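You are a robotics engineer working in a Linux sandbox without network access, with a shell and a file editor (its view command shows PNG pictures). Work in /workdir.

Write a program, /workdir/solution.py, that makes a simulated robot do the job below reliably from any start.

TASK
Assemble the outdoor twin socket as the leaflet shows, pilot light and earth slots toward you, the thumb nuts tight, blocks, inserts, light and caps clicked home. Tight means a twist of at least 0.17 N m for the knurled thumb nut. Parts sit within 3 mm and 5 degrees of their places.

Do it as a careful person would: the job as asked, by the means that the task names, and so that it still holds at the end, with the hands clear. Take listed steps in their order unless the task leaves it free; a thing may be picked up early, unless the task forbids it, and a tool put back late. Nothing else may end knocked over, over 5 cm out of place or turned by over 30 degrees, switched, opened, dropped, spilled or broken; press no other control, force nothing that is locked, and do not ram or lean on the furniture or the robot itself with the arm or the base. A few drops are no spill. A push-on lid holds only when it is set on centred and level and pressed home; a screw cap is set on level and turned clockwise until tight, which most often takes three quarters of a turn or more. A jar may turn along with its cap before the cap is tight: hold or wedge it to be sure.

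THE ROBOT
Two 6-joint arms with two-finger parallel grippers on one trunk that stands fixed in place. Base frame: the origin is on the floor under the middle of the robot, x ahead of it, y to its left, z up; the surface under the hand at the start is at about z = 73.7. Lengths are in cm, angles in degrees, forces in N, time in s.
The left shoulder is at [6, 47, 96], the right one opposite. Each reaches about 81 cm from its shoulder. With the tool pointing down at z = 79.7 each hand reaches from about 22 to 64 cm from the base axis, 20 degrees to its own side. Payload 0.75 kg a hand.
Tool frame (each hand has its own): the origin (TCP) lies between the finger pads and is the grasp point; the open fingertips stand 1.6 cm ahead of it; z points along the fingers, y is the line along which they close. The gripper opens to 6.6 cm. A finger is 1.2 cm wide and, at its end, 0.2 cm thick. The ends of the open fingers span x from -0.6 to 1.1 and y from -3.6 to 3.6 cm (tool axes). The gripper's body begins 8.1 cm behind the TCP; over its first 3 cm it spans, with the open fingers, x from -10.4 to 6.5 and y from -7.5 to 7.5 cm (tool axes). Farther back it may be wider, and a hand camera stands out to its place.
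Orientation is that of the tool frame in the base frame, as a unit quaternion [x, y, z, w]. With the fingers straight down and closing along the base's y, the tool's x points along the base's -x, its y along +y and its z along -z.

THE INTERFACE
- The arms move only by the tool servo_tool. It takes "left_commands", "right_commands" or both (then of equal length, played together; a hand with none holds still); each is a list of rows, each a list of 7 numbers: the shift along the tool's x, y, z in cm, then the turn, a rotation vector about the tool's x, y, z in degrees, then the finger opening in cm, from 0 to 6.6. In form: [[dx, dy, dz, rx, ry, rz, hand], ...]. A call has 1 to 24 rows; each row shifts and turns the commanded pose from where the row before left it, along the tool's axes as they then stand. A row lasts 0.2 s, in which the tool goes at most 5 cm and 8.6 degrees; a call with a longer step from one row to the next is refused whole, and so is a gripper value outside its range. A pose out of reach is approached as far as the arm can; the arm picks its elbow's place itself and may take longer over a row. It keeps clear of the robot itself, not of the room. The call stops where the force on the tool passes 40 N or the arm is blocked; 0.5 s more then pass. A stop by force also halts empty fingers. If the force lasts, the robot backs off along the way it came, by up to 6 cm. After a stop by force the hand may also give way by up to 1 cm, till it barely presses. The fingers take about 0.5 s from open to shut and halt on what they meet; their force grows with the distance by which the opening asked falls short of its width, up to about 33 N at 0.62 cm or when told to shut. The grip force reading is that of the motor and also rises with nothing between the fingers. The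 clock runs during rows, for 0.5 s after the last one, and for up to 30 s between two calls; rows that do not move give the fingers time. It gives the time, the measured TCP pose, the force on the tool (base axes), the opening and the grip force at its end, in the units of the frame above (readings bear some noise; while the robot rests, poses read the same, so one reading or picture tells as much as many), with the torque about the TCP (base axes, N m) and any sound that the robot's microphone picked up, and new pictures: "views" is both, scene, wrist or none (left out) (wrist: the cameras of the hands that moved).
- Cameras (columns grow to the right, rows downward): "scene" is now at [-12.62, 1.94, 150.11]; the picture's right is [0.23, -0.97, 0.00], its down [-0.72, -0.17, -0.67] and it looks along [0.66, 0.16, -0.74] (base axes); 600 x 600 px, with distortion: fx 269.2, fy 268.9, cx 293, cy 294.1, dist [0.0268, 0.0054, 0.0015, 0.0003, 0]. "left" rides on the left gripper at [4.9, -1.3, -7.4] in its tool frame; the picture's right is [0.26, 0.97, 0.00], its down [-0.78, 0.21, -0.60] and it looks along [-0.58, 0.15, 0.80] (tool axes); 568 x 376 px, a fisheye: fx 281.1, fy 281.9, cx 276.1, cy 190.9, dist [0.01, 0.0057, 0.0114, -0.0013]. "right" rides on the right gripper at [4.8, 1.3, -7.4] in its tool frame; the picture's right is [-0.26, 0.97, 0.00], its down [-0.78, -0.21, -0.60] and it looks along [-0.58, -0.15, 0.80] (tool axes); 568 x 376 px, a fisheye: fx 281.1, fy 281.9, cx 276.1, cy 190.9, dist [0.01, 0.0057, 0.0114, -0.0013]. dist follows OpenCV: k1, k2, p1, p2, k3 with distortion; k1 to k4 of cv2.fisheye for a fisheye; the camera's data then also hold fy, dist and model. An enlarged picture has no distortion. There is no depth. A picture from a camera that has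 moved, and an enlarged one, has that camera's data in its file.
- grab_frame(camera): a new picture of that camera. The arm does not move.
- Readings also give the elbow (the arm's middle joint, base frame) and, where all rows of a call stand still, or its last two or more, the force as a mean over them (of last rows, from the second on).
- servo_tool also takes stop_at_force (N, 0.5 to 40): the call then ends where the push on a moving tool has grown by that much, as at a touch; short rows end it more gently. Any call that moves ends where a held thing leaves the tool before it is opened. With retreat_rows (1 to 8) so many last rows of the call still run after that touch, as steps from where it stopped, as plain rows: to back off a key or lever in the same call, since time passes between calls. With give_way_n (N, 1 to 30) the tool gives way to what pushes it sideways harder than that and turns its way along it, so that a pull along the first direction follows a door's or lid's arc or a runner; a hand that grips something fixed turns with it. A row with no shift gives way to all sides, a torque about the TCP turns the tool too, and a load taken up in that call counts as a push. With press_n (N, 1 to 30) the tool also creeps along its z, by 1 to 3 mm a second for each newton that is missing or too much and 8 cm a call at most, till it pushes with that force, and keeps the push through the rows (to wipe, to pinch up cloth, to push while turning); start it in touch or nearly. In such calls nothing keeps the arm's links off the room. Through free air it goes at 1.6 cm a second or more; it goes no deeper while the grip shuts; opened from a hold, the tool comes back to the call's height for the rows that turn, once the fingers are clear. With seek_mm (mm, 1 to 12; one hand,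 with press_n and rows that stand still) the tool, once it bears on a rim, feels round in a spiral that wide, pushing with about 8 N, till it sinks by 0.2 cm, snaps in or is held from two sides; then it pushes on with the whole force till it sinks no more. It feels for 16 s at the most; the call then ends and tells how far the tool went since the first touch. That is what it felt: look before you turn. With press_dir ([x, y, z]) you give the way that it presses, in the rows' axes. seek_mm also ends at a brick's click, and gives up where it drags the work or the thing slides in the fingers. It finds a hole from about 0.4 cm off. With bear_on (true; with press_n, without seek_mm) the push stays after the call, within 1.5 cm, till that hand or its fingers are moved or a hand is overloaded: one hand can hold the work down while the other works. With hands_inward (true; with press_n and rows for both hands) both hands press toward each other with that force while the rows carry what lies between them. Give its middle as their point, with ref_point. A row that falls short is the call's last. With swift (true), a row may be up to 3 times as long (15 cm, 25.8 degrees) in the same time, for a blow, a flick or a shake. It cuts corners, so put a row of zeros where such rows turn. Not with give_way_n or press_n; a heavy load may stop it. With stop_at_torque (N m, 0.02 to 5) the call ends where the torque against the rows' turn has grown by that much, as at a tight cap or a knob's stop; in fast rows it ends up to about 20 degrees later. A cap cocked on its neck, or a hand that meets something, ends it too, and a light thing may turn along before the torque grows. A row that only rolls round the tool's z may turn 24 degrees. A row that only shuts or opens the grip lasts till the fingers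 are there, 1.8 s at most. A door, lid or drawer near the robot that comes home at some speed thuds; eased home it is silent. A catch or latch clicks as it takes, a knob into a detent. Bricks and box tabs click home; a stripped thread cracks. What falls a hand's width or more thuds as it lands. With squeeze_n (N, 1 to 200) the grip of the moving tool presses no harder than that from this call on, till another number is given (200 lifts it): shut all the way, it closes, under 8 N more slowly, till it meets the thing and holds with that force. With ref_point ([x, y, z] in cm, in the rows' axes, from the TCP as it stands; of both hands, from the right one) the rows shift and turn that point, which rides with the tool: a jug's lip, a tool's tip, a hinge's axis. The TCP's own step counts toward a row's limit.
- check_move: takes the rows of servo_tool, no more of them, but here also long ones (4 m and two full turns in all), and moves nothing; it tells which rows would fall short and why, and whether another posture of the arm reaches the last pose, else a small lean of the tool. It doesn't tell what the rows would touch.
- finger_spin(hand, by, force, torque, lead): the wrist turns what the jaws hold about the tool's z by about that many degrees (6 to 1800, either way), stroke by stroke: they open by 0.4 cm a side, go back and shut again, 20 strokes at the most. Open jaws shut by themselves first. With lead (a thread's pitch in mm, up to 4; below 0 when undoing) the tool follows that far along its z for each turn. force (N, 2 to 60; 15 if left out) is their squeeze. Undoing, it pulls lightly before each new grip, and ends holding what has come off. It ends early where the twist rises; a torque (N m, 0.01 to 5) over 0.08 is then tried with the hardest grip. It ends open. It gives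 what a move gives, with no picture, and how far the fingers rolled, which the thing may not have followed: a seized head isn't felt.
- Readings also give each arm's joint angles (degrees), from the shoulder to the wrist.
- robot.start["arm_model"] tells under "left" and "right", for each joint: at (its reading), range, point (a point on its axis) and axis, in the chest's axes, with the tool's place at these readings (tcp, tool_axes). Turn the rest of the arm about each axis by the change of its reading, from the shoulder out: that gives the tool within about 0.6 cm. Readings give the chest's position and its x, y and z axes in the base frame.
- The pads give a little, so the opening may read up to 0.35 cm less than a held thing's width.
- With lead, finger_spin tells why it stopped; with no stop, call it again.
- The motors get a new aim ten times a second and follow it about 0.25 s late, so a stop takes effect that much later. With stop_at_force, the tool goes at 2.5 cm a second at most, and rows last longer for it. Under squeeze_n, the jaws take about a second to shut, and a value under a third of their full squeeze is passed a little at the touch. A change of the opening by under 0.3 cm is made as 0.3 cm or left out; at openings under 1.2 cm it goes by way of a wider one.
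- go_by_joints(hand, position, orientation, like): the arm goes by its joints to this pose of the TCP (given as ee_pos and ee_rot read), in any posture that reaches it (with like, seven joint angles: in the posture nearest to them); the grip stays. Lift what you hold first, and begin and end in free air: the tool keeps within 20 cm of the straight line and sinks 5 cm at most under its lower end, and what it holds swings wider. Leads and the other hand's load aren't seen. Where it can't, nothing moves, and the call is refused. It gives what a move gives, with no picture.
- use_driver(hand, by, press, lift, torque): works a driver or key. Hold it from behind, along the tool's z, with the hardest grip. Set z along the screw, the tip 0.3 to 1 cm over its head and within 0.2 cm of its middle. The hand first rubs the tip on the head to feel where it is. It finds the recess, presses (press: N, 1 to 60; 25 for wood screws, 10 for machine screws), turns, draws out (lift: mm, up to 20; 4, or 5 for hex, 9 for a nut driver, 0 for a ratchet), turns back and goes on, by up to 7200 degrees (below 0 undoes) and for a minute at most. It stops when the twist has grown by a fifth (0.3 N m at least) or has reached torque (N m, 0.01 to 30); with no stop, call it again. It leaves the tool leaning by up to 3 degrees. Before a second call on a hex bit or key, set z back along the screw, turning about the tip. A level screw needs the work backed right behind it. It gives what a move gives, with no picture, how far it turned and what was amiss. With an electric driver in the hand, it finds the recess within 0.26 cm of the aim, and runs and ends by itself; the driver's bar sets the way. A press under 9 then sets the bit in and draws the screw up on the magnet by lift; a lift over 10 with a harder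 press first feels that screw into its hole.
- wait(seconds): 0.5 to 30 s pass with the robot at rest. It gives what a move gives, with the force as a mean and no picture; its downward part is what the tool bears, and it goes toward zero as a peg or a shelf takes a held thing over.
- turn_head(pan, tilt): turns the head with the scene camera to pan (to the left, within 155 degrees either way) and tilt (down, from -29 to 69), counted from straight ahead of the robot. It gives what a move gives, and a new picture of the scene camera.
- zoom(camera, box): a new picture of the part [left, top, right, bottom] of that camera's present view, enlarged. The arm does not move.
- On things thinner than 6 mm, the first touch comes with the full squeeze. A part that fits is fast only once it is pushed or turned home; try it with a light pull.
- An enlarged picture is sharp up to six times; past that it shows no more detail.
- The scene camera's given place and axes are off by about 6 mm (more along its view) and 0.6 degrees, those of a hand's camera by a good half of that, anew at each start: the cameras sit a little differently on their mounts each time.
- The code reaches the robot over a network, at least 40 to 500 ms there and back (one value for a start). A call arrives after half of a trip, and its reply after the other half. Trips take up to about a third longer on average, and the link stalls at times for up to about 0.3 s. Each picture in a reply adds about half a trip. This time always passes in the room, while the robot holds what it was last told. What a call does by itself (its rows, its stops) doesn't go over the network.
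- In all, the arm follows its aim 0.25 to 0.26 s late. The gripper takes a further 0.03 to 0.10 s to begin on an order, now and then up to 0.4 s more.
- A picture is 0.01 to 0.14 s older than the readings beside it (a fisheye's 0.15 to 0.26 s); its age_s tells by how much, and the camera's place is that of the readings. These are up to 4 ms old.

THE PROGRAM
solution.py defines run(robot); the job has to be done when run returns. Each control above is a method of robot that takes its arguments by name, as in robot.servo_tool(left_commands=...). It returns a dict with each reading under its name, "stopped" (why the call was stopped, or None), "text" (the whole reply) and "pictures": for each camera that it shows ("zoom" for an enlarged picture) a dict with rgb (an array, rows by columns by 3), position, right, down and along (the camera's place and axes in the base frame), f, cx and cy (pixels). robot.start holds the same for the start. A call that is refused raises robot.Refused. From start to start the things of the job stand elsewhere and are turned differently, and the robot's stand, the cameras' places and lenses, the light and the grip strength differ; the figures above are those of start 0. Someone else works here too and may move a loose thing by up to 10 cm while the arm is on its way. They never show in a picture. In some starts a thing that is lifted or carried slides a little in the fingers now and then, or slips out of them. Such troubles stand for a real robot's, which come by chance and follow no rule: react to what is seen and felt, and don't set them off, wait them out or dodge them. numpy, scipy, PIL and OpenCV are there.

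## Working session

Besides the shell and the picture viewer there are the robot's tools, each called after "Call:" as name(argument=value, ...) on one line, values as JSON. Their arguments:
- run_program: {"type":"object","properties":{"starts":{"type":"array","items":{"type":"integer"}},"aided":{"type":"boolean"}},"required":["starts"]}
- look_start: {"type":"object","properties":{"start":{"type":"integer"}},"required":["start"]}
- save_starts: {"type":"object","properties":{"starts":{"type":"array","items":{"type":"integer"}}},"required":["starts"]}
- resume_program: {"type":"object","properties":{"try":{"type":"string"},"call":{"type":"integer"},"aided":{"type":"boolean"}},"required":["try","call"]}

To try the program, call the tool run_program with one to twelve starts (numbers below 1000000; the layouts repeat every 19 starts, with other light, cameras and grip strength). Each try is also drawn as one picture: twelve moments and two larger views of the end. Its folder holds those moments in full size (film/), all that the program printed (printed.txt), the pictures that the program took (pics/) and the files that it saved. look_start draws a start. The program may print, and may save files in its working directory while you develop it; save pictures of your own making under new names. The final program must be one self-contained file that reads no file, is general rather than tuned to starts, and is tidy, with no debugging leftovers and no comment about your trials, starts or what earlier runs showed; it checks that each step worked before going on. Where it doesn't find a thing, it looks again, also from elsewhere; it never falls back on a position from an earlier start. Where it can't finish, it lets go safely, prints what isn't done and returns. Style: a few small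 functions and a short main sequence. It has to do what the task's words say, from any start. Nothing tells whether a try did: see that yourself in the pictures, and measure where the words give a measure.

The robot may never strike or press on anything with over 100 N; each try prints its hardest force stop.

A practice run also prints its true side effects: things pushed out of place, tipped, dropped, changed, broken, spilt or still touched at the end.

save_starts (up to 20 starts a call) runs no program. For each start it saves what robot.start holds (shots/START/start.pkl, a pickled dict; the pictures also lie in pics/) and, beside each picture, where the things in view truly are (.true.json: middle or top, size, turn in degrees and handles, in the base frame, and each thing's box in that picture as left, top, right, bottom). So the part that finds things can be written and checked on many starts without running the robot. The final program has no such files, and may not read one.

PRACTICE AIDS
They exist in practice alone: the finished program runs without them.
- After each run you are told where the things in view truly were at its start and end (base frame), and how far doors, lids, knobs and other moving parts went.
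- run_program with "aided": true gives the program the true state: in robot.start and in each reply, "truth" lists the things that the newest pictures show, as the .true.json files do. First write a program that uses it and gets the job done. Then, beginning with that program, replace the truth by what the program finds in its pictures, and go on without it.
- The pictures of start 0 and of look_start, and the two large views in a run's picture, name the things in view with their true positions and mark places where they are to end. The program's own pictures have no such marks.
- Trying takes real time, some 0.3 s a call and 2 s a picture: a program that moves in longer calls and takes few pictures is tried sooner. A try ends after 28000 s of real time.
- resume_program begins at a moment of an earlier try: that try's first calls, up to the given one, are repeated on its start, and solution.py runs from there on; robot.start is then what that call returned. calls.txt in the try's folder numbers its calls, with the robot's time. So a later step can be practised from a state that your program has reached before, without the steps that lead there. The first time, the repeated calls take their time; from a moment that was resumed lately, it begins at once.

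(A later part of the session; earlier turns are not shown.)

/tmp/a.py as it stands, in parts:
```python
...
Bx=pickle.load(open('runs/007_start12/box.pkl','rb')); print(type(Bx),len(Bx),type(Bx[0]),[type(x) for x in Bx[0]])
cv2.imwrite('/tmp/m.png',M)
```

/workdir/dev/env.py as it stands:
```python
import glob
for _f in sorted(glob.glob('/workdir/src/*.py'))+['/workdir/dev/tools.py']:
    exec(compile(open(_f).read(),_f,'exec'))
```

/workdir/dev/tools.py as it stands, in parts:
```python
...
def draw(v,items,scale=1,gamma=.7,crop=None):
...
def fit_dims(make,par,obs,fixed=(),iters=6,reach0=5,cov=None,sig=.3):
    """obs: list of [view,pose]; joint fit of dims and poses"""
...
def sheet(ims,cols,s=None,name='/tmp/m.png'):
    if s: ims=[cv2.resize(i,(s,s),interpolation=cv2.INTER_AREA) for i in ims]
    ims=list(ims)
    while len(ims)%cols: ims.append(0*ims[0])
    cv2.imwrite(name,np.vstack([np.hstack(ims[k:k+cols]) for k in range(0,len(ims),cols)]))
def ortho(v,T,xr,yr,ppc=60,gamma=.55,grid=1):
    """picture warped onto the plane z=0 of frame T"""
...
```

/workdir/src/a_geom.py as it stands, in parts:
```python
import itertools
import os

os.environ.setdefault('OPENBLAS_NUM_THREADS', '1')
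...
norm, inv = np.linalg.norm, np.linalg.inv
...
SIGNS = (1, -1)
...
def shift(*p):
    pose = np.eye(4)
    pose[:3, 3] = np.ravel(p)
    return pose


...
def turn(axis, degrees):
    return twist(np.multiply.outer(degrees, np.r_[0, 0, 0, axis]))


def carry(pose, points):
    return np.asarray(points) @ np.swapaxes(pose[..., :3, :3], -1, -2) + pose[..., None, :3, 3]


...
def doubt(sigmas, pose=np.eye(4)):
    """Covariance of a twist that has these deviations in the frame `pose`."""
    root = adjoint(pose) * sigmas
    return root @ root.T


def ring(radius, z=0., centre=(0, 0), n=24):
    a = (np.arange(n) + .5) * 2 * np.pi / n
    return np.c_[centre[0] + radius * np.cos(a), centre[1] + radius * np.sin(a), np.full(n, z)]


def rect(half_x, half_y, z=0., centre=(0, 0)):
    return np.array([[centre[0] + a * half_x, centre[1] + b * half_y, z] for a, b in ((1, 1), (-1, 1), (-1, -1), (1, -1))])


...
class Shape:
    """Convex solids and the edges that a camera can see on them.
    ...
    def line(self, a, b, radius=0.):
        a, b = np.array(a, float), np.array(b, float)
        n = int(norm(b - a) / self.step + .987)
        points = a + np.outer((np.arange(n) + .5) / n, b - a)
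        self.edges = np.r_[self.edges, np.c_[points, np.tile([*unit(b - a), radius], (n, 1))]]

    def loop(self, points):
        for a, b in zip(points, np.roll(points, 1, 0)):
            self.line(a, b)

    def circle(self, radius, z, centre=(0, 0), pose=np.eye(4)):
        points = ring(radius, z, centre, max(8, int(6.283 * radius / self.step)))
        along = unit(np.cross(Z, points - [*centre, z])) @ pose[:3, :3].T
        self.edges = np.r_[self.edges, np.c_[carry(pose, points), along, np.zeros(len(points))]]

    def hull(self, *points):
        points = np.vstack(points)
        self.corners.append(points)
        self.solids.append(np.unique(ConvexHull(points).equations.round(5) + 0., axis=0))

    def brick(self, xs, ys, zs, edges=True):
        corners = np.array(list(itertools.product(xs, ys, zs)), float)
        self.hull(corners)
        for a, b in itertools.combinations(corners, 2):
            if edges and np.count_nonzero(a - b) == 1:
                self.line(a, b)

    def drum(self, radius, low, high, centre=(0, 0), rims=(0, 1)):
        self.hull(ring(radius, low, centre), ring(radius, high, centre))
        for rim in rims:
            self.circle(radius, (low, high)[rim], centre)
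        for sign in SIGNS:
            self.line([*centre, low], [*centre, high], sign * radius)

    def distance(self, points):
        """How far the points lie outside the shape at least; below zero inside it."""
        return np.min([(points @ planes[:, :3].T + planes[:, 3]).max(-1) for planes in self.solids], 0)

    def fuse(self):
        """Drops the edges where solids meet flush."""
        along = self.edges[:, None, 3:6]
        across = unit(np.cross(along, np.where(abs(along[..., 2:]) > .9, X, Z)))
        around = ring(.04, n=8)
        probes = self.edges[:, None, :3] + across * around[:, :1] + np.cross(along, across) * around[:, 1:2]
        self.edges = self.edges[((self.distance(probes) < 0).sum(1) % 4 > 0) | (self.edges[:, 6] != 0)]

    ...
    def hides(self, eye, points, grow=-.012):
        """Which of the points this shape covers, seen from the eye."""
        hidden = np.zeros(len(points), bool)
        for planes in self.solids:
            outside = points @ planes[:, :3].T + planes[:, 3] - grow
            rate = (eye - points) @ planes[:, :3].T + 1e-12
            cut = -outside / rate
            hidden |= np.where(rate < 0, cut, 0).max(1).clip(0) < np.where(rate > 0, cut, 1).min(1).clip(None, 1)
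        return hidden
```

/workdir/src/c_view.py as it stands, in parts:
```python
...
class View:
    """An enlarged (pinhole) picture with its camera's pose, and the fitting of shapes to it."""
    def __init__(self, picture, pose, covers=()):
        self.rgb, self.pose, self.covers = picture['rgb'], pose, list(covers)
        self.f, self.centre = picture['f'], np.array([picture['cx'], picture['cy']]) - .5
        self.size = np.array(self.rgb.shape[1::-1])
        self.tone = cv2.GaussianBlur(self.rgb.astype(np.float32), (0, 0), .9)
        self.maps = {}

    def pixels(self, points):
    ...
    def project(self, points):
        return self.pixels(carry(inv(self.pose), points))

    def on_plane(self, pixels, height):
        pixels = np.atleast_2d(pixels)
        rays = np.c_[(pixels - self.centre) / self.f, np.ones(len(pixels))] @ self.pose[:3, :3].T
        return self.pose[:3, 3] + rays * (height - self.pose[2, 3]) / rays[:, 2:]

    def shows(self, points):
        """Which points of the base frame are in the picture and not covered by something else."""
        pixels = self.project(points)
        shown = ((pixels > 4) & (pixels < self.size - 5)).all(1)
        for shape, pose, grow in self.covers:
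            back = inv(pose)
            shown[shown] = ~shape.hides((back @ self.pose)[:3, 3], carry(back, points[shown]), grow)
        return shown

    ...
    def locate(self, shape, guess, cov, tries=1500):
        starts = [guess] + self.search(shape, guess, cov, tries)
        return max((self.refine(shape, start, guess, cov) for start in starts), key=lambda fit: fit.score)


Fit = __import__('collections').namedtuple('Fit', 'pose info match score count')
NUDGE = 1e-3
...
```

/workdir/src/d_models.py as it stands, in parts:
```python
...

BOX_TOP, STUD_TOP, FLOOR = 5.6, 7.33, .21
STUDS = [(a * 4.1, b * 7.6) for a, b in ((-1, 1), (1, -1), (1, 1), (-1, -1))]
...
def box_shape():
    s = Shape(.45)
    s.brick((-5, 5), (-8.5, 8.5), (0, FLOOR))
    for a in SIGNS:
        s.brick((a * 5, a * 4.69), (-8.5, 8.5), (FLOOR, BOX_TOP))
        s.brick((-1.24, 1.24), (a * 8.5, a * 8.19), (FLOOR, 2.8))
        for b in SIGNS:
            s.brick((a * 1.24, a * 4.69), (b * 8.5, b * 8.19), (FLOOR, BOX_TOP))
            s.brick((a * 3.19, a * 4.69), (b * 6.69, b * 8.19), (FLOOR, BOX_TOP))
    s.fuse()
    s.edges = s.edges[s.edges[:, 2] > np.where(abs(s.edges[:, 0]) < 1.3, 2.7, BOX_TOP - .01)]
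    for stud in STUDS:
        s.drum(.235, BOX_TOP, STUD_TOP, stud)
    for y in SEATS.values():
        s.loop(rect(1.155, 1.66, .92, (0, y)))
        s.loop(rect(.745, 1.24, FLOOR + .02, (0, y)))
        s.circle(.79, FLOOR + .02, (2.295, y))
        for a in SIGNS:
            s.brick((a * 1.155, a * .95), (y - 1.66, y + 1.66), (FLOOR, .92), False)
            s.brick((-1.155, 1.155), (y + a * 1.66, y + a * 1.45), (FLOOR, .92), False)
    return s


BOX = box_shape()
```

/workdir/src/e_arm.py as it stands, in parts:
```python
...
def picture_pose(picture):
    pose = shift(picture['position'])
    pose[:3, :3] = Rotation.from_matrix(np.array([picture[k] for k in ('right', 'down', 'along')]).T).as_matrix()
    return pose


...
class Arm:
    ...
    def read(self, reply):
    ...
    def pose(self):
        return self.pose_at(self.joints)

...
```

View /tmp/m.png

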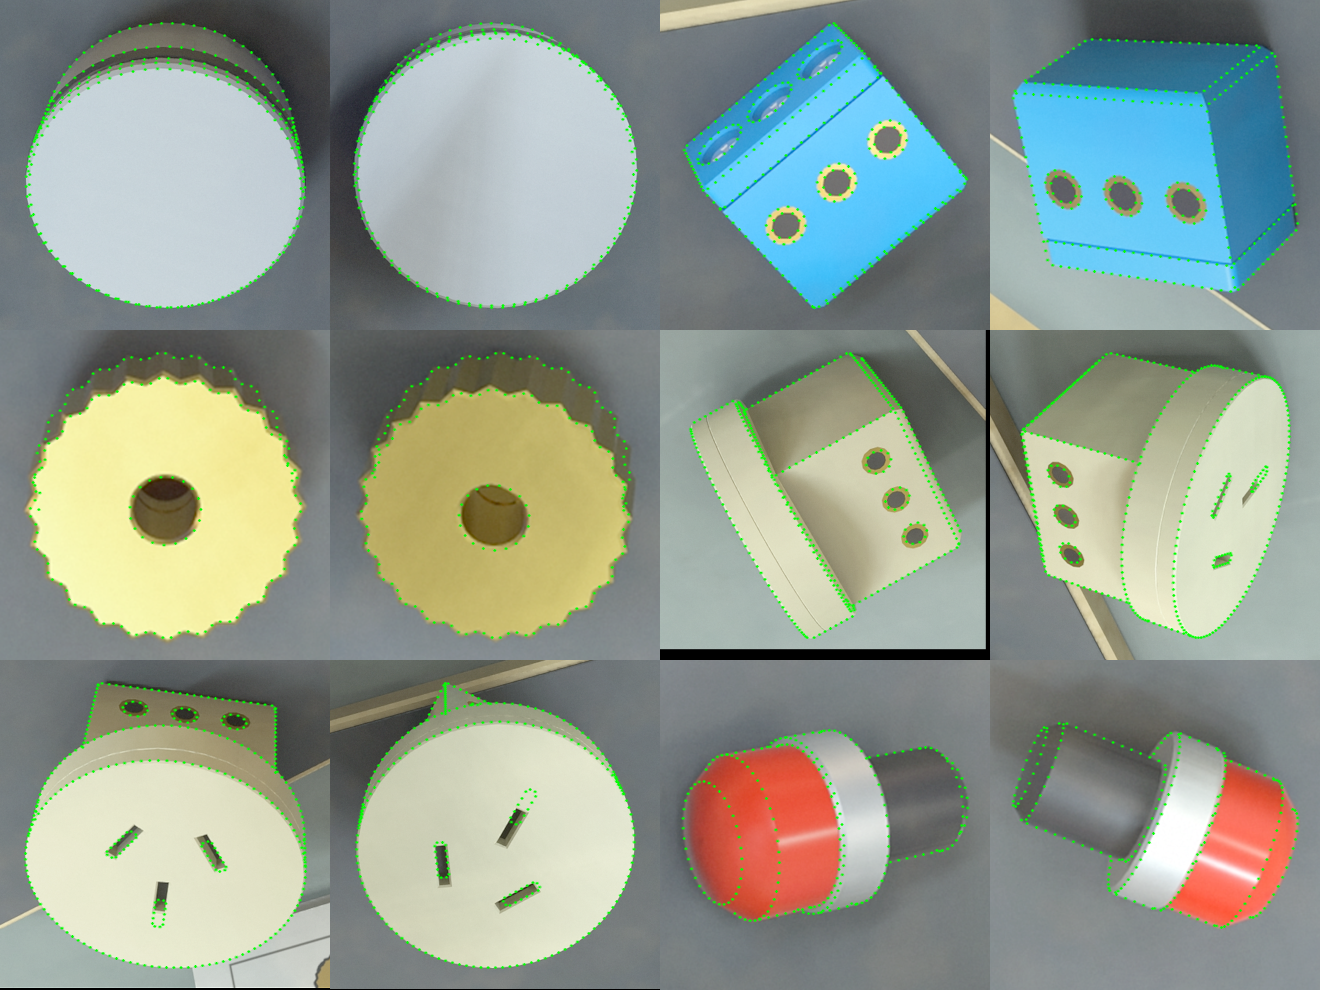

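```bash
cd /workdir && sed -i '/^Bx=/d' /tmp/a.py && sed -i "s|^cv2.imwrite|M[800:,450:900]=ortho(V[28],twist([0.702,-37.2,-.05,43.47,-58.01,64.25])@shift(0,0,3.38),(-2.5,2.5),(-2.5,2.5),90,1,.5)\ncv2.imwrite|" /tmp/a.py && python /tmp/a.py >/dev/null && echo ok
```

```text
ok
```

View /tmp/m.png

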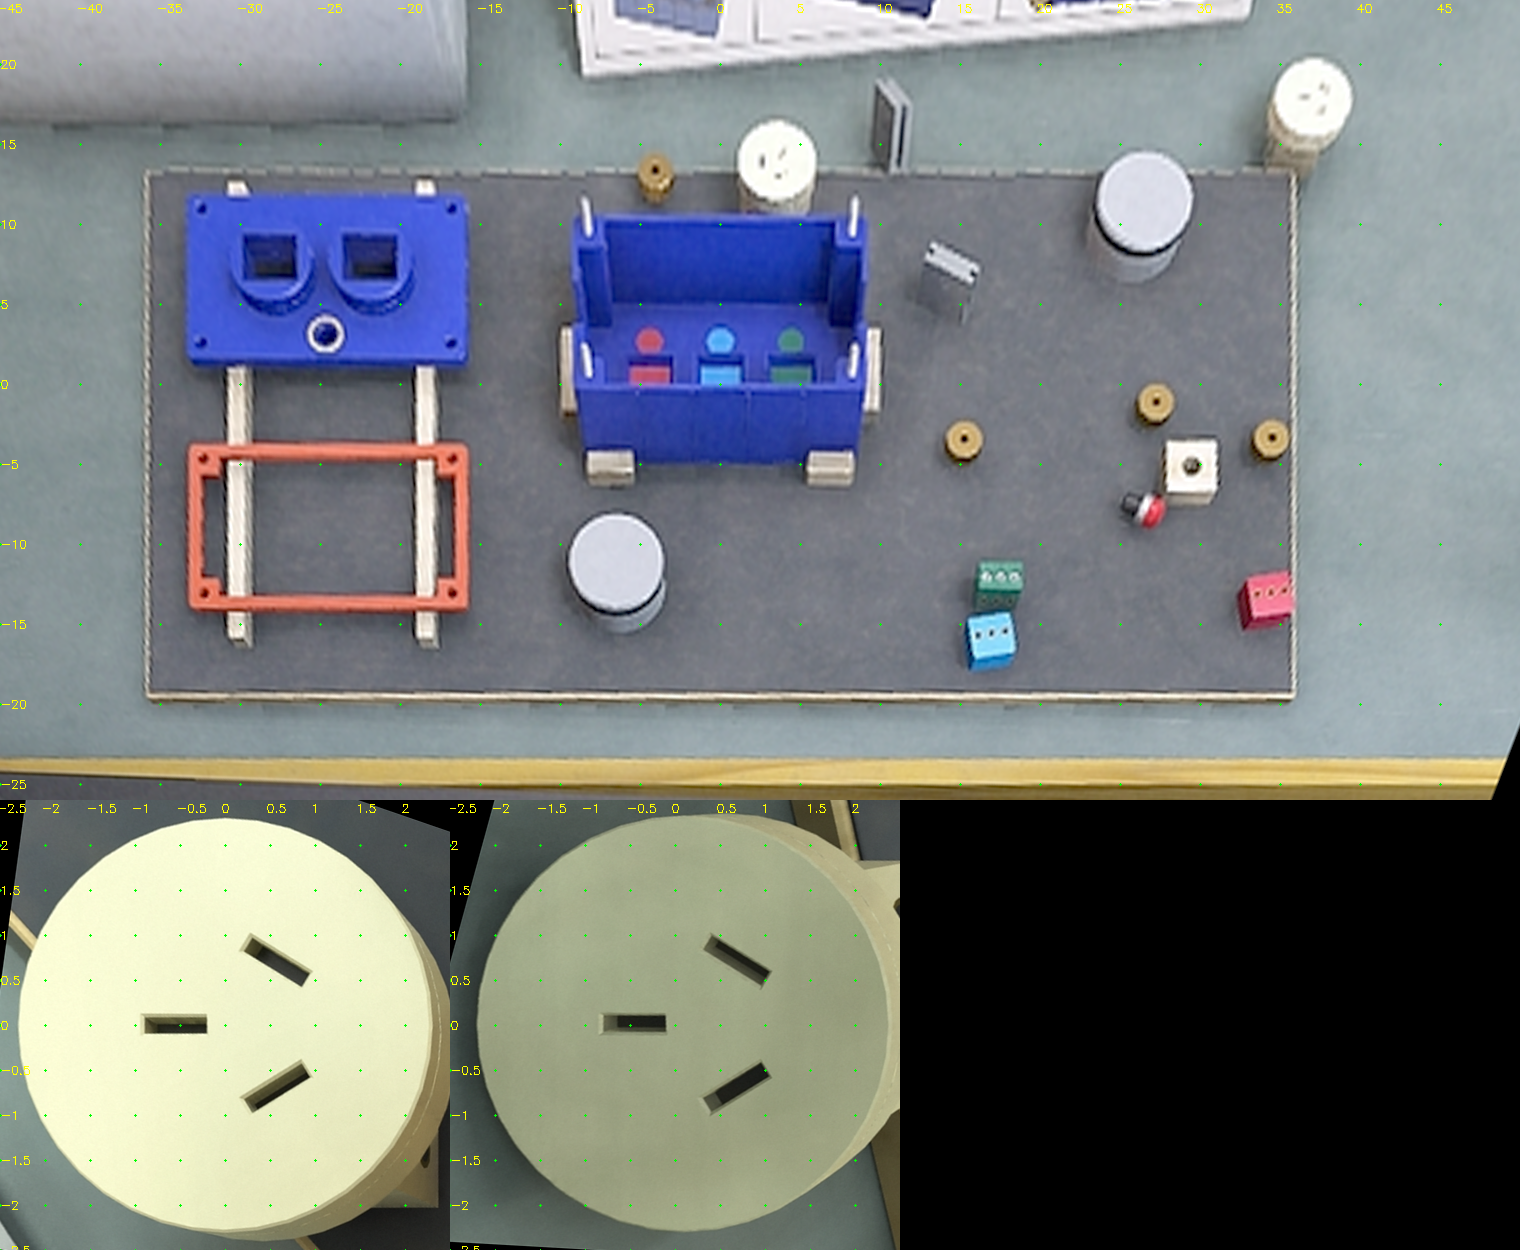

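```bash
cd /workdir && sed -i 's/BOX_TOP, STUD_TOP, FLOOR = 5.6, 7.33, .21/BOX_TOP, STUD_TOP, FLOOR = 5.8, 7.53, .41/; s/(FLOOR, 2.8)/(FLOOR, 3.)/; s/< 1.3, 2.7,/< 1.3, 2.9,/; s/\.92/1.12/g' src/d_models.py && cat > /tmp/a.py <<'E'
exec(open('/workdir/dev/env.py').read())
import functools,copy
def fing(w):
    s=Shape(.173)
    for a in SIGNS:
        sec=lambda d:np.array([[x,a*(w/2+y),1.6-d] for x in (.82+.198*d,-.175-.356*d) for y in (.098*d,.17+.443*d)])
        s.hull(sec(0),sec(8))
    return s
def jig(m0=-19.2,m1=13.3,my=35.8,mh=1.,ra=18.1,rb=29.85,rw=.5,r0=-16.3,r1=11.4,rh=1.2,sx=-6.2,sy=-29.,sw=1.5,sh=1.2,f0=5.05,f1=6.3,fa=5.4,fb=8.2,fh=1.1,e0=8.55,e1=9.85,ex=2.1,z0=0.,sr=.6):
    s=copy.deepcopy(BOX); s.step=.431
    s.brick((m0,m1),(-my,my),(z0-mh,z0))
    for y in (ra,rb): s.brick((r0,r1),(y-rw,y+rw),(z0,rh))
    s.brick((sx-sw,sx+sw),(sy-sw,sy+sw),(z0,sh)); s.circle(sr,sh,(sx,sy))
    for a in SIGNS:
        s.brick((-ex,ex),(a*e0,a*e1),(z0,fh))
        for b in SIGNS: s.brick((a*f0,a*f1),(b*fa,b*fb),(z0,fh))
    return s
import inspect
par={k:p.default for k,p in inspect.signature(jig).parameters.items()}
obs=[]
pan=Shape(1); pan.brick((0,10),(15.5,32.5),(1.2,1.8))
for st in (12,13,15,17):
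    S=pickle.load(open(f'runs/007_start{st}/survey.pkl','rb'))
    tr=S[0]['truth']; tr=tr['things'] if isinstance(tr,dict) else tr
    pn=[t for t in tr if 'panel' in t['name']][0]; g=[t for t in tr if 'gasket' in t['name']][0]
    d=np.array(pn['centre'])-g['centre']; an=np.degrees(np.arctan2(d[1],d[0]))
    J=shift(*pn['centre'][:2],pn['foot_top_z'][0]-1.2)@turn(Z,an)@shift(-5,-24,0)
    p=S[-1]['pictures']['zoom']; v=View(p,picture_pose(p)); f=v.locate(BOX,J,doubt([1,1,1,.6,.6,1]))
    for s in S[2:5]:
        p=s['pictures']['zoom']; v=View(p,inv(f.pose)@picture_pose(p),[(pan,np.eye(4),.1)]); obs.append([v,v.locate(jig(),np.eye(4),doubt([.1]*3+[.3]*3)).pose])
    if st<14:
      for o in pickle.load(open(f'runs/007_start{st}/box.pkl','rb'))['views'][::4]:
        p=o['pic']; r=o['r']; sd=o['side']; T=shift(r[sd+'_ee_pos']); T[:3,:3]=Rotation.from_quat(r[sd+'_ee_rot']).as_matrix()
        v=View(p,picture_pose(p),[(fing(6.6),T,.6)]); g=v.locate(BOX,J,doubt([1,1,1,3,3,3],inv(J)@v.pose))
        if g.match>.6:
            v.covers.append((pan,g.pose,.1)); obs.append([v,g.pose])
print(len(obs))
par=fit_dims(jig,par,obs,iters=9,reach0=7)
sheet([draw(obs[i][0],[(jig(**par),obs[i][1])]) for i in (0,2,4,6)],2,600)
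E
python /tmp/a.py
```

```text
34
rms 0.245 m0=-19.308, m1=13.212, my=35.772, mh=0.469, ra=18.218, rb=29.827, rw=0.504, r0=-16.441, r1=11.505, rh=1.094, sx=-5.996, sy=-28.990, sw=1.509, sh=1.215, f0=5.074, f1=6.298, fa=5.418, fb=8.188, fh=1.126, e0=8.620, e1=9.807, ex=2.485, z0=-0.017, sr=0.570
```

View /tmp/m.png

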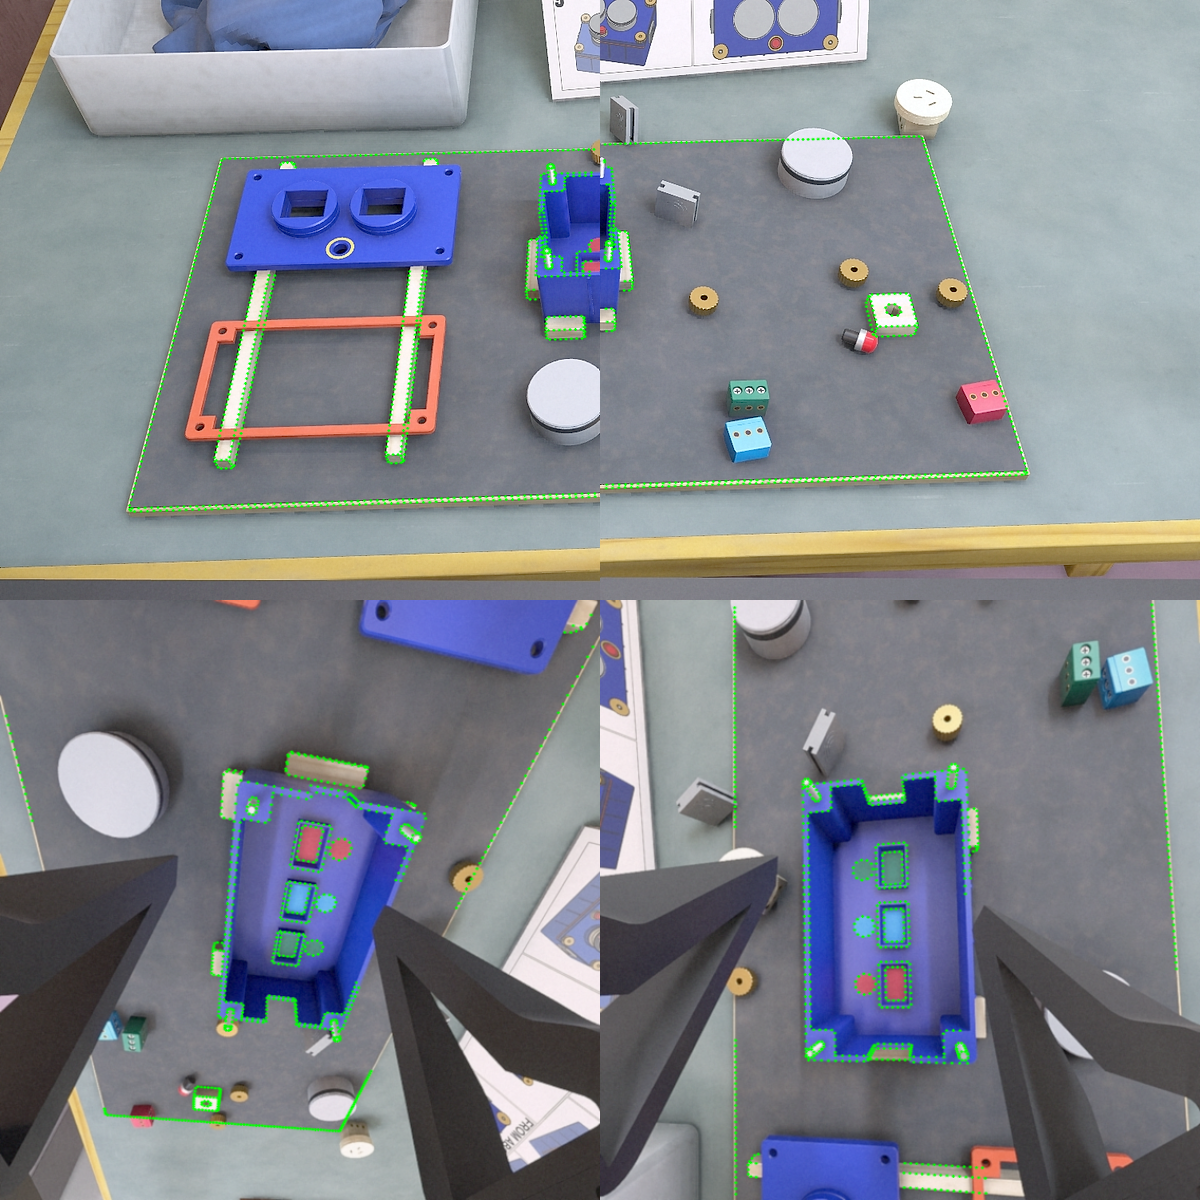

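```bash
cd /workdir && python - <<'E'
s=open('src/a_geom.py').read()
s=s.replace("import itertools\nimport os\n","import collections\nimport functools\nimport itertools\nimport os\n")
s=s.replace('''    def distance(self, points):''','''    def add(self, other, pose=np.eye(4)):
        for corners in other.corners:
            self.hull(carry(pose, corners))
        points, along, radius = np.split(other.edges, (3, 6), axis=1)
        self.edges = np.r_[self.edges, np.c_[carry(pose, points), along @ pose[:3, :3].T, radius]]
        return self

    def distance(self, points):''')
s=s.replace('''        hidden = np.zeros(len(points), bool)
        for planes in self.solids:
            outside = points @ planes[:, :3].T + planes[:, 3] - grow
            rate = (eye - points) @ planes[:, :3].T + 1e-12
            cut = -outside / rate
            hidden |= np.where(rate < 0, cut, 0).max(1).clip(0) < np.where(rate > 0, cut, 1).min(1).clip(None, 1)
        return hidden''','''        hidden = np.zeros(len(points), bool)
        for planes in self.solids:
            here, there = (planes[:, :3] @ p.T + planes[:, 3:] - grow for p in (points, eye[None]))
            near = ~hidden & ~((here > 0) & (there > 0)).any(0)
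            if near.any():
                rate = there - here[:, near] + 1e-12
                cut = -here[:, near] / rate
                hidden[near] = np.where(rate < 0, cut, 0).max(0).clip(0) < np.where(rate > 0, cut, 1).min(0).clip(None, 1)
        return hidden''')
s=s.replace("        self.solids.append(np.unique(ConvexHull(points).equations.round(5) + 0., axis=0))","        self.solids.append(np.unique(ConvexHull(points).equations.round(5) + 0., axis=0))")
open('src/a_geom.py','w').write(s)
s=open('src/c_view.py').read()
s=s.replace("__import__('collections')","collections")
s=s.replace('''    def on_plane(self, pixels, height):''','''    def crop(self, point, radius, scale):
        """The view of a ball round this point, at so many pixels to the cm."""
        zoom, half = scale * carry(inv(self.pose), [point])[0, 2] / self.f, int(radius * scale)
        offset = half - zoom * self.project([point])[0]
        rgb = cv2.GaussianBlur(self.rgb, (0, 0), .4 / zoom) if zoom < .8 else self.rgb
        rgb = cv2.warpAffine(rgb, np.c_[zoom * np.eye(2), offset], (2 * half, 2 * half), flags=cv2.INTER_CUBIC,
                             borderMode=cv2.BORDER_REPLICATE)
        cx, cy = self.centre * zoom + offset + .5
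        view = View(dict(rgb=rgb, f=self.f * zoom, cx=cx, cy=cy), self.pose, self.covers)
        view.window, view.grey = np.clip(self.window * zoom + offset, *view.window), self.grey
        return view

    def on_plane(self, pixels, height):''')
s=s.replace("        self.maps = {}\n","        self.window, self.maps, self.grey = np.array([(4, 4), self.size - 5]), {}, np.ones(3)\n")
s=s.replace("shown = ((pixels > 4) & (pixels < self.size - 5)).all(1)","shown = ((pixels > self.window[0]) & (pixels < self.window[1])).all(1)")
s=s.replace("Which points of the base frame are","Which points are")
open('src/c_view.py','w').write(s)
E
cat > src/d_models.py <<'E'


# ---------------------------------------------------------------- the kit, in the frame of the box

BOX_TOP, STUD_TOP, FLOOR, TABLE = 5.8, 7.53, .41, -1.
PLATE, BOSS_TOP, FLANGE, COLLAR = .6, 1.9, 2.46, 1.14
STUDS = [(a * 4.1, b * 7.6) for a, b in ((-1, 1), (1, -1), (1, 1), (-1, -1))]
SEATS = {'red': 4.4, 'blue': 0., 'green': -4.4}
BOSSES, LIGHT_HOLE, STAND = [(0, -3), (0, 3)], (-3.6, 0), (-6, -29)
MAT = np.array([(-19.3, -35.8), (13.2, 35.8)])
TIP = np.array([.32, 0, 1.6])
DOWN = turn(Y, 180)


def box_shape():
    s = Shape(.45)
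    s.brick((-5, 5), (-8.5, 8.5), (0, FLOOR))
    for a in SIGNS:
        s.brick((a * 5, a * 4.69), (-8.5, 8.5), (FLOOR, BOX_TOP))
        s.brick((-1.24, 1.24), (a * 8.5, a * 8.19), (FLOOR, 3.))
        for b in SIGNS:
            s.brick((a * 1.24, a * 4.69), (b * 8.5, b * 8.19), (FLOOR, BOX_TOP))
            s.brick((a * 3.19, a * 4.69), (b * 6.69, b * 8.19), (FLOOR, BOX_TOP))
    s.fuse()
    s.edges = s.edges[s.edges[:, 2] > np.where(abs(s.edges[:, 0]) < 1.3, 2.9, BOX_TOP - .01)]
    for stud in STUDS:
        s.drum(.235, BOX_TOP, STUD_TOP, stud)
    for y in SEATS.values():
        s.loop(rect(1.155, 1.66, 1.12, (0, y)))
        s.loop(rect(.745, 1.24, FLOOR + .02, (0, y)))
        s.circle(.79, FLOOR + .02, (2.295, y))
        for a in SIGNS:
            s.brick((a * 1.155, a * .95), (y - 1.66, y + 1.66), (FLOOR, 1.12), False)
            s.brick((-1.155, 1.155), (y + a * 1.66, y + a * 1.45), (FLOOR, 1.12), False)
    return s


def jig_shape():
    """The box with the mat, the stops, the rails and the light's stand."""
    s = Shape(.7).add(BOX)
    s.brick(*MAT.T, (TABLE, 0), False)
    s.loop(rect(*np.ptp(MAT, axis=0) / 2, 0, MAT.mean(0)))
    s.brick(STAND[0] + 1.5 * np.array(SIGNS), STAND[1] + 1.5 * np.array(SIGNS), (0, 1.2))
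    for a in SIGNS:
        s.brick((-16.45, 11.5), (24 + a * 5.3, 24 + a * 6.3), (0, 1.12))
        s.brick((-2.5, 2.5), (a * 8.6, a * 9.8), (0, 1.13))
        for b in SIGNS:
            s.brick((a * 5.08, a * 6.3), (b * 5.4, b * 8.2), (0, 1.13))
    return s


def block_shape():
    s = Shape(.15)
    s.brick((-.8, .8), (-1.3, 1.3), (.1, 2.37))
    s.hull(rect(.7, 1.2), rect(.8, 1.3, .1))
    s.loop(rect(.8, 1.3, 2.04))
    for y in (-.835, 0, .835):
        s.circle(.35, 2.4, (0, y))
        for a, radius in itertools.product(SIGNS, (.177, .254)):
            s.circle(radius, 0, pose=shift(a * .8, y, 1.3) @ turn(Y, 90))
    return s


def grommet_shape():
    s = Shape(.15)
    for a in SIGNS:
        s.brick((a * .185, a * .55), (-1.6, 1.6), (0, 3.08))
    s.brick((-.185, .185), (-1.2, 1.2), (.3, 3.08))
    s.fuse()
    return s


def gasket_shape():
    s = Shape(.35)
    for a in SIGNS:
        s.brick((a * 5, a * 4.3), (-6.7, 6.7), (0, .4))
        s.brick((-3.2, 3.2), (a * 8.5, a * 7.8), (0, .4))
        for b in SIGNS:
            s.brick((a * 5, a * 3.2), (b * 8.5, b * 6.7), (0, .4))
    s.fuse()
    for stud in STUDS:
        s.circle(.293, .4, stud)
    return s


def panel_shape():
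    s = Shape(.3)
    s.brick((-5, 5), (-8.5, 8.5), (0, PLATE))
    for stud in STUDS:
        s.circle(.3, PLATE, stud)
    for boss in BOSSES:
        s.drum(2.43, PLATE, BOSS_TOP, boss)
        s.loop(rect(1.39, 1.7, BOSS_TOP, boss))
    for radius in (1.045, .81):
        s.circle(radius, PLATE + .02, LIGHT_HOLE)
    return s


def nut_shape():
    s = Shape(.13)
    s.drum(1.06, .4, 1.28)
    s.drum(.6, 0, .4)
    s.circle(.28, 1.3)
    s.circle(.28, 0)
    return s


def insert_shape():
    s = Shape(.2)
    s.drum(2.3, FLANGE, 3.38)
    s.brick((-1.4, 1.4), (-1.6, 1.6), (.16, FLANGE))
    s.hull(rect(1.24, 1.44), rect(1.4, 1.6, .16))
    s.step = .1
    s.loop(rect(.375, .105, 3.38, (-.57, 0)))
    for a in SIGNS:
        s.loop(carry(shift(.57, a * .7, 3.38) @ turn(Z, -30 * a), rect(.385, .105)))
        for y in (-.86, 0, .86):
            s.circle(.22, 0, pose=shift(a * 1.4, y, .82) @ turn(Y, 90))
    return s


def light_shape():
    s = Shape(.1)
    s.drum(.495, .12, COLLAR)
    s.drum(.8, COLLAR, 1.6)
    s.drum(.735, 1.6, 2.2)
    s.hull(ring(.395), ring(.495, .12))
    s.hull(ring(.735, 2.2), ring(.54, 2.45), ring(.1, 2.58))
    return s


def cap_shape():
    s = Shape(.3)
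    s.drum(2.83, 0, 2.45)
    s.hull(ring(2.83, 2.45), ring(2.745, 2.55))
    for radius, z in ((2.745, 2.55), (2.83, 1.53), (2.83, 2.19)):
        s.circle(radius, z)
    return s


def finger_section(opening, depth):
    """Corners of both fingers, this far behind their ends."""
    xs, ys = (.82 + .198 * depth, -.175 - .356 * depth), (.098 * depth, .17 + .443 * min(depth, 5.8))
    return np.array([[(xs[i], a * (opening / 2 + ys[k]), TIP[2] - depth) for i, k in ((0, 0), (1, 0), (1, 1), (0, 1))]
                     for a in SIGNS])


@functools.cache
def fingers_shape(opening):
    s = Shape(.15)
    for a, end, middle, root in zip(SIGNS, *(finger_section(opening, depth) for depth in (0, 4.9, 7.5))):
        s.hull(end, middle)
        s.hull(middle, root)
        s.brick((-2.6, 3.), (a * (opening / 2 + .55), a * (opening / 2 + 2.75)), (-5.8, -4.5), False)
        s.loop(end)
        for k in range(3):
            s.line(end[k - 1], middle[k - 1])
    return s


@functools.cache
def hand_points(opening):
    """Points on the fingers and on the body of the hand."""
    sections = np.concatenate([finger_section(opening, depth) for depth in (0, .5, 1, 1.6, 2.3, 3, 3.8, 4.6, 5.4, 6.2, 7)])
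    fingers = np.concatenate([sections, (sections[:, :2] + sections[:, :1:-1]) / 2, sections[:, 2:].mean(1, keepdims=True)], 1)
    body = [*itertools.product((-2.3, 0, 2.3), np.linspace(-7.5, 7.5, 9), [-7.5]),
            *itertools.product([2.7], opening / 2 * np.array(SIGNS) + 1.6 * np.array(SIGNS), [-5.3]),
            *itertools.product((4.5, 6.3), (-2.2, 0, 2.2), (-7, -9.5)),
            *itertools.product((-5, -8, -10.8), (-2.6, 0, 2.6), (-8.7, -13)),
            *ring(4, -13, n=8), *ring(4, -17, n=8), *ring(4.5, -22, n=8)]
    return fingers.reshape(-1, 3), np.array(body)


class Kind:
    """A sort of part: how it looks, how it can lie and where it can be pinched.

    A pinch is a frame whose y is the closing line, with the part's width along it."""

    def __init__(self, name, shape, colour, rests, pinches, folds):
        self.name, self.shape, self.colour = name, shape, colour
        self.twins = turn(Z, np.arange(folds) * 360 / folds)
        self.points = np.r_[np.vstack(shape.corners), shape.edges[::3, :3]]
        self.middle = (self.points.min(0) + self.points.max(0)) / 2
        self.radius, self.height = norm(self.points - self.middle, axis=1).max(), self.points[:, 2].max()
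        self.rests = [np.eye(4)] + [turn(*rest) for rest in rests]
        swings = (turn(Y, np.arange(-180, 180, 6))[:, None] @ turn(Z, [0, 180]) @ DOWN @ shift(-TIP)).reshape(-1, 4, 4)
        self.grasps = np.concatenate([frame @ swings for frame, _ in pinches])
        self.widths = np.repeat([width for _, width in pinches], len(swings))


def across(z, *widths, centre=(0, 0)):
    """Pinches at height z, evenly spread round the part's axis."""
    return [(shift(*centre, z) @ turn(Z, 180 * k / len(widths)), width) for k, width in enumerate(widths)]


BOX = box_shape()
JIG = jig_shape()
ANY_FACE = [(Y, 90), (X, 90), (Y, 180)]
# A colour is a hue, its tolerance, and the least and the greatest saturation.
BLOCKS = {name: Kind(f'{name} block', block_shape(), (hue, 17, .35, 1), ANY_FACE, across(1.35, 2.6, 1.6), 2)
          for name, hue in (('red', 350), ('blue', 203), ('green', 158))}
GROMMET = Kind('grommet', grommet_shape(), (0, 360, 0, .22), ANY_FACE, across(2., 3.2, 1.1), 2)
GASKET = Kind('gasket', gasket_shape(), (15, 15, .4, 1), [],
              [(shift(x, y, -.1) @ turn(Z, 90 * (abs(x) > 4)), .7) for a in SIGNS for x, y in ((a * 4.65, 0), (0, a * 8.15))], 2)
PANEL = Kind('panel', panel_shape(), (236, 14, .4, 1), [], across(1., 2.7), 1)
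NUT = Kind('nut', nut_shape(), (43, 17, .35, 1), [(Y, 90), (Y, 180)], across(.65, *[2.2] * 12), 24)
INSERT = Kind('insert', insert_shape(), (50, 40, 0, .45), [(Y, 68), (Y, -68), (X, 73), (X, -73), (Y, 180)],
              across(2.6, *[4.6] * 12), 1)
LIGHT = Kind('light', light_shape(), (0, 16, .45, 1), [(Y, 90)], across(1.5, *[1.6] * 12), 24)
CAP = Kind('cap', cap_shape(), (0, 360, 0, .22), [(Y, 90), (Y, 180)], across(1.3, *[5.7] * 12), 24)
E
cat > /tmp/a.py <<'E'
exec(open('/workdir/dev/env.py').read())
import collections
C=collections.defaultdict(list); ims=[]
for fn in sorted(glob.glob('runs/00[67]_start*/survey.pkl'),key=lambda s:int(s.split('start')[1].split('/')[0])):
    S=pickle.load(open(fn,'rb')); tr=S[0]['truth']; tr=tr['things'] if isinstance(tr,dict) else tr
    pn=[t for t in tr if 'panel' in t['name']][0]; g=[t for t in tr if 'gasket' in t['name']][0]
    d=np.array(pn['centre'])-g['centre']; an=np.degrees(np.arctan2(d[1],d[0]))
    J=shift(*pn['centre'][:2],pn['foot_top_z'][0]-1.2)@turn(Z,an)@shift(-5,-24,0)
    p=S[1]['pictures']['zoom']; v=View(p,picture_pose(p)); f=v.locate(JIG,J,doubt([1,1,1,.6,.6,1]))
    v=View(p,inv(f.pose)@picture_pose(p)); ims.append(ortho(v,shift(0,0,-1)@turn(Z,-90),(-46,54),(-24,32),4,1,10))
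    u=v.project(np.array([[x,y,0] for x in (-17,-12,-8) for y in range(-30,12,3)])).astype(int); grey=np.median(v.rgb[u[:,1],u[:,0]],0)
    print(fn[9:17],J[:3,3].round(1),round(an),round(f.match,2),grey,[(t['name'].split()[-1],*carry(inv(J),[t['centre']])[0,:2].round().astype(int).tolist(),t['tilt']) for t in tr if (abs(carry(inv(J),[t['centre']])[0,:2]-MAT.mean(0))>[14.5,34]).any()])
sheet(ims,4)
E
python /tmp/a.py
```

```text
start0/s [45.7 16.7 74.7] 3 0.74 [76.5 79.5 81. ] [('grommet', 16, -6, 90), ('block', -18, -19, 90), ('nut', -8, -36, 0), ('cap', 0, -40, 0)]
start1/s [46.5  5.6 74.8] 5 0.75 [77.5 79.5 88. ] [('grommet', -2, -38, 0), ('block', -18, -30, 90), ('block', -18, -21, 90), ('cap', 13, -36, 14), ('insert', 13, -24, 0)]
start2/s [50.9  0.8 75.9] -7 0.75 [94. 95. 98.] [('grommet', -12, -39, 90), ('grommet', 12, -39, 0), ('cap', -1, -40, 0), ('insert', -8, -40, 0)]
start3/s [48.9  3.9 75.8] -7 0.72 [77.5 87.  96. ] [('insert', 0, -39, 68), ('insert', 12, -30, 0)]
start4/s [48.4  6.  75. ] 5 0.73 [75.  77.5 89. ] [('block', -18, -27, 90), ('nut', 12, -20, 0), ('nut', 14, -12, 0), ('nut', -2, -34, 0), ('insert', 13, 10, 0), ('cap', 12, -27, 0), ('insert', 0, -41, 0)]
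start5/s [48.   3.5 74.2] -1 0.72 [ 83.   91.  101.5] [('grommet', -14, -38, 90), ('grommet', 16, -35, 18), ('block', -18, -34, 90), ('nut', 1, -37, 90)]
start6/s [43.6  3.6 74.2] -1 0.77 [77.5 82.  87.5] [('grommet', 12, -1, 0), ('nut', 13, -25, 0), ('insert', 2, -40, 0)]
start7/s [50.3  6.4 75.6] -2 0.75 [100.5 105.  111. ] [('nut', 12, -16, 0), ('nut', -7, -40, 0), ('insert', 13, 0, 0), ('insert', -16, -38, 0)]
start8/s [48.5  4.4 75.1] 3 0.71 [84.  88.5 91. ] [('grommet', -16, -39, 0), ('block', -19, -31, 90), ('cap', 13, -31, 0), ('light', -7, -34, 90)]
start9/s [48.5  5.7 74.8] 3 0.74 [72.5 78.  78. ] [('insert', 14, -39, 0), ('cap', -1, -38, 14)]
start10/ [48.8  8.2 74.1] -4 0.73 [86.5 95.5 91.5] [('grommet', 1, -39, 0), ('block', -18, -31, 90), ('insert', 12, -5, 0), ('light', -4, -34, 90)]
start11/ [52.4  4.1 75.9] -2 0.73 [74.5 88.  90. ] [('grommet', 13, 9, 0), ('nut', 15, -20, 0), ('nut', -7, -39, 0), ('insert', 17, -36, 0)]
start12/ [47.2  3.9 75.4] 2 0.75 [85.  88.5 98. ] [('grommet', 15, -10, 22), ('nut', 12, 4, 0), ('insert', 16, -36, 0)]
start13/ [49.6  1.3 75.6] 4 0.71 [82.5 83.  73.5] [('nut', 0, -43, 0), ('nut', -5, -35, 0), ('insert', 13, -3, 0), ('insert', 12, -18, 0)]
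start15/ [49.4  0.1 75.5] -7 0.75 [88.  94.  95.5] [('grommet', 15, -17, 0), ('block', -18, -18, 90), ('nut', -18, -12, 0), ('nut', -9, -35, 0), ('insert', -3, -38, 21)]
start17/ [47.8  1.5 75.7] 3 0.74 [80.5 88.  89. ] [('nut', 19, -25, 0), ('nut', -11, -39, 0), ('cap', 13, -34, 15), ('insert', 1, -40, 0)]
```

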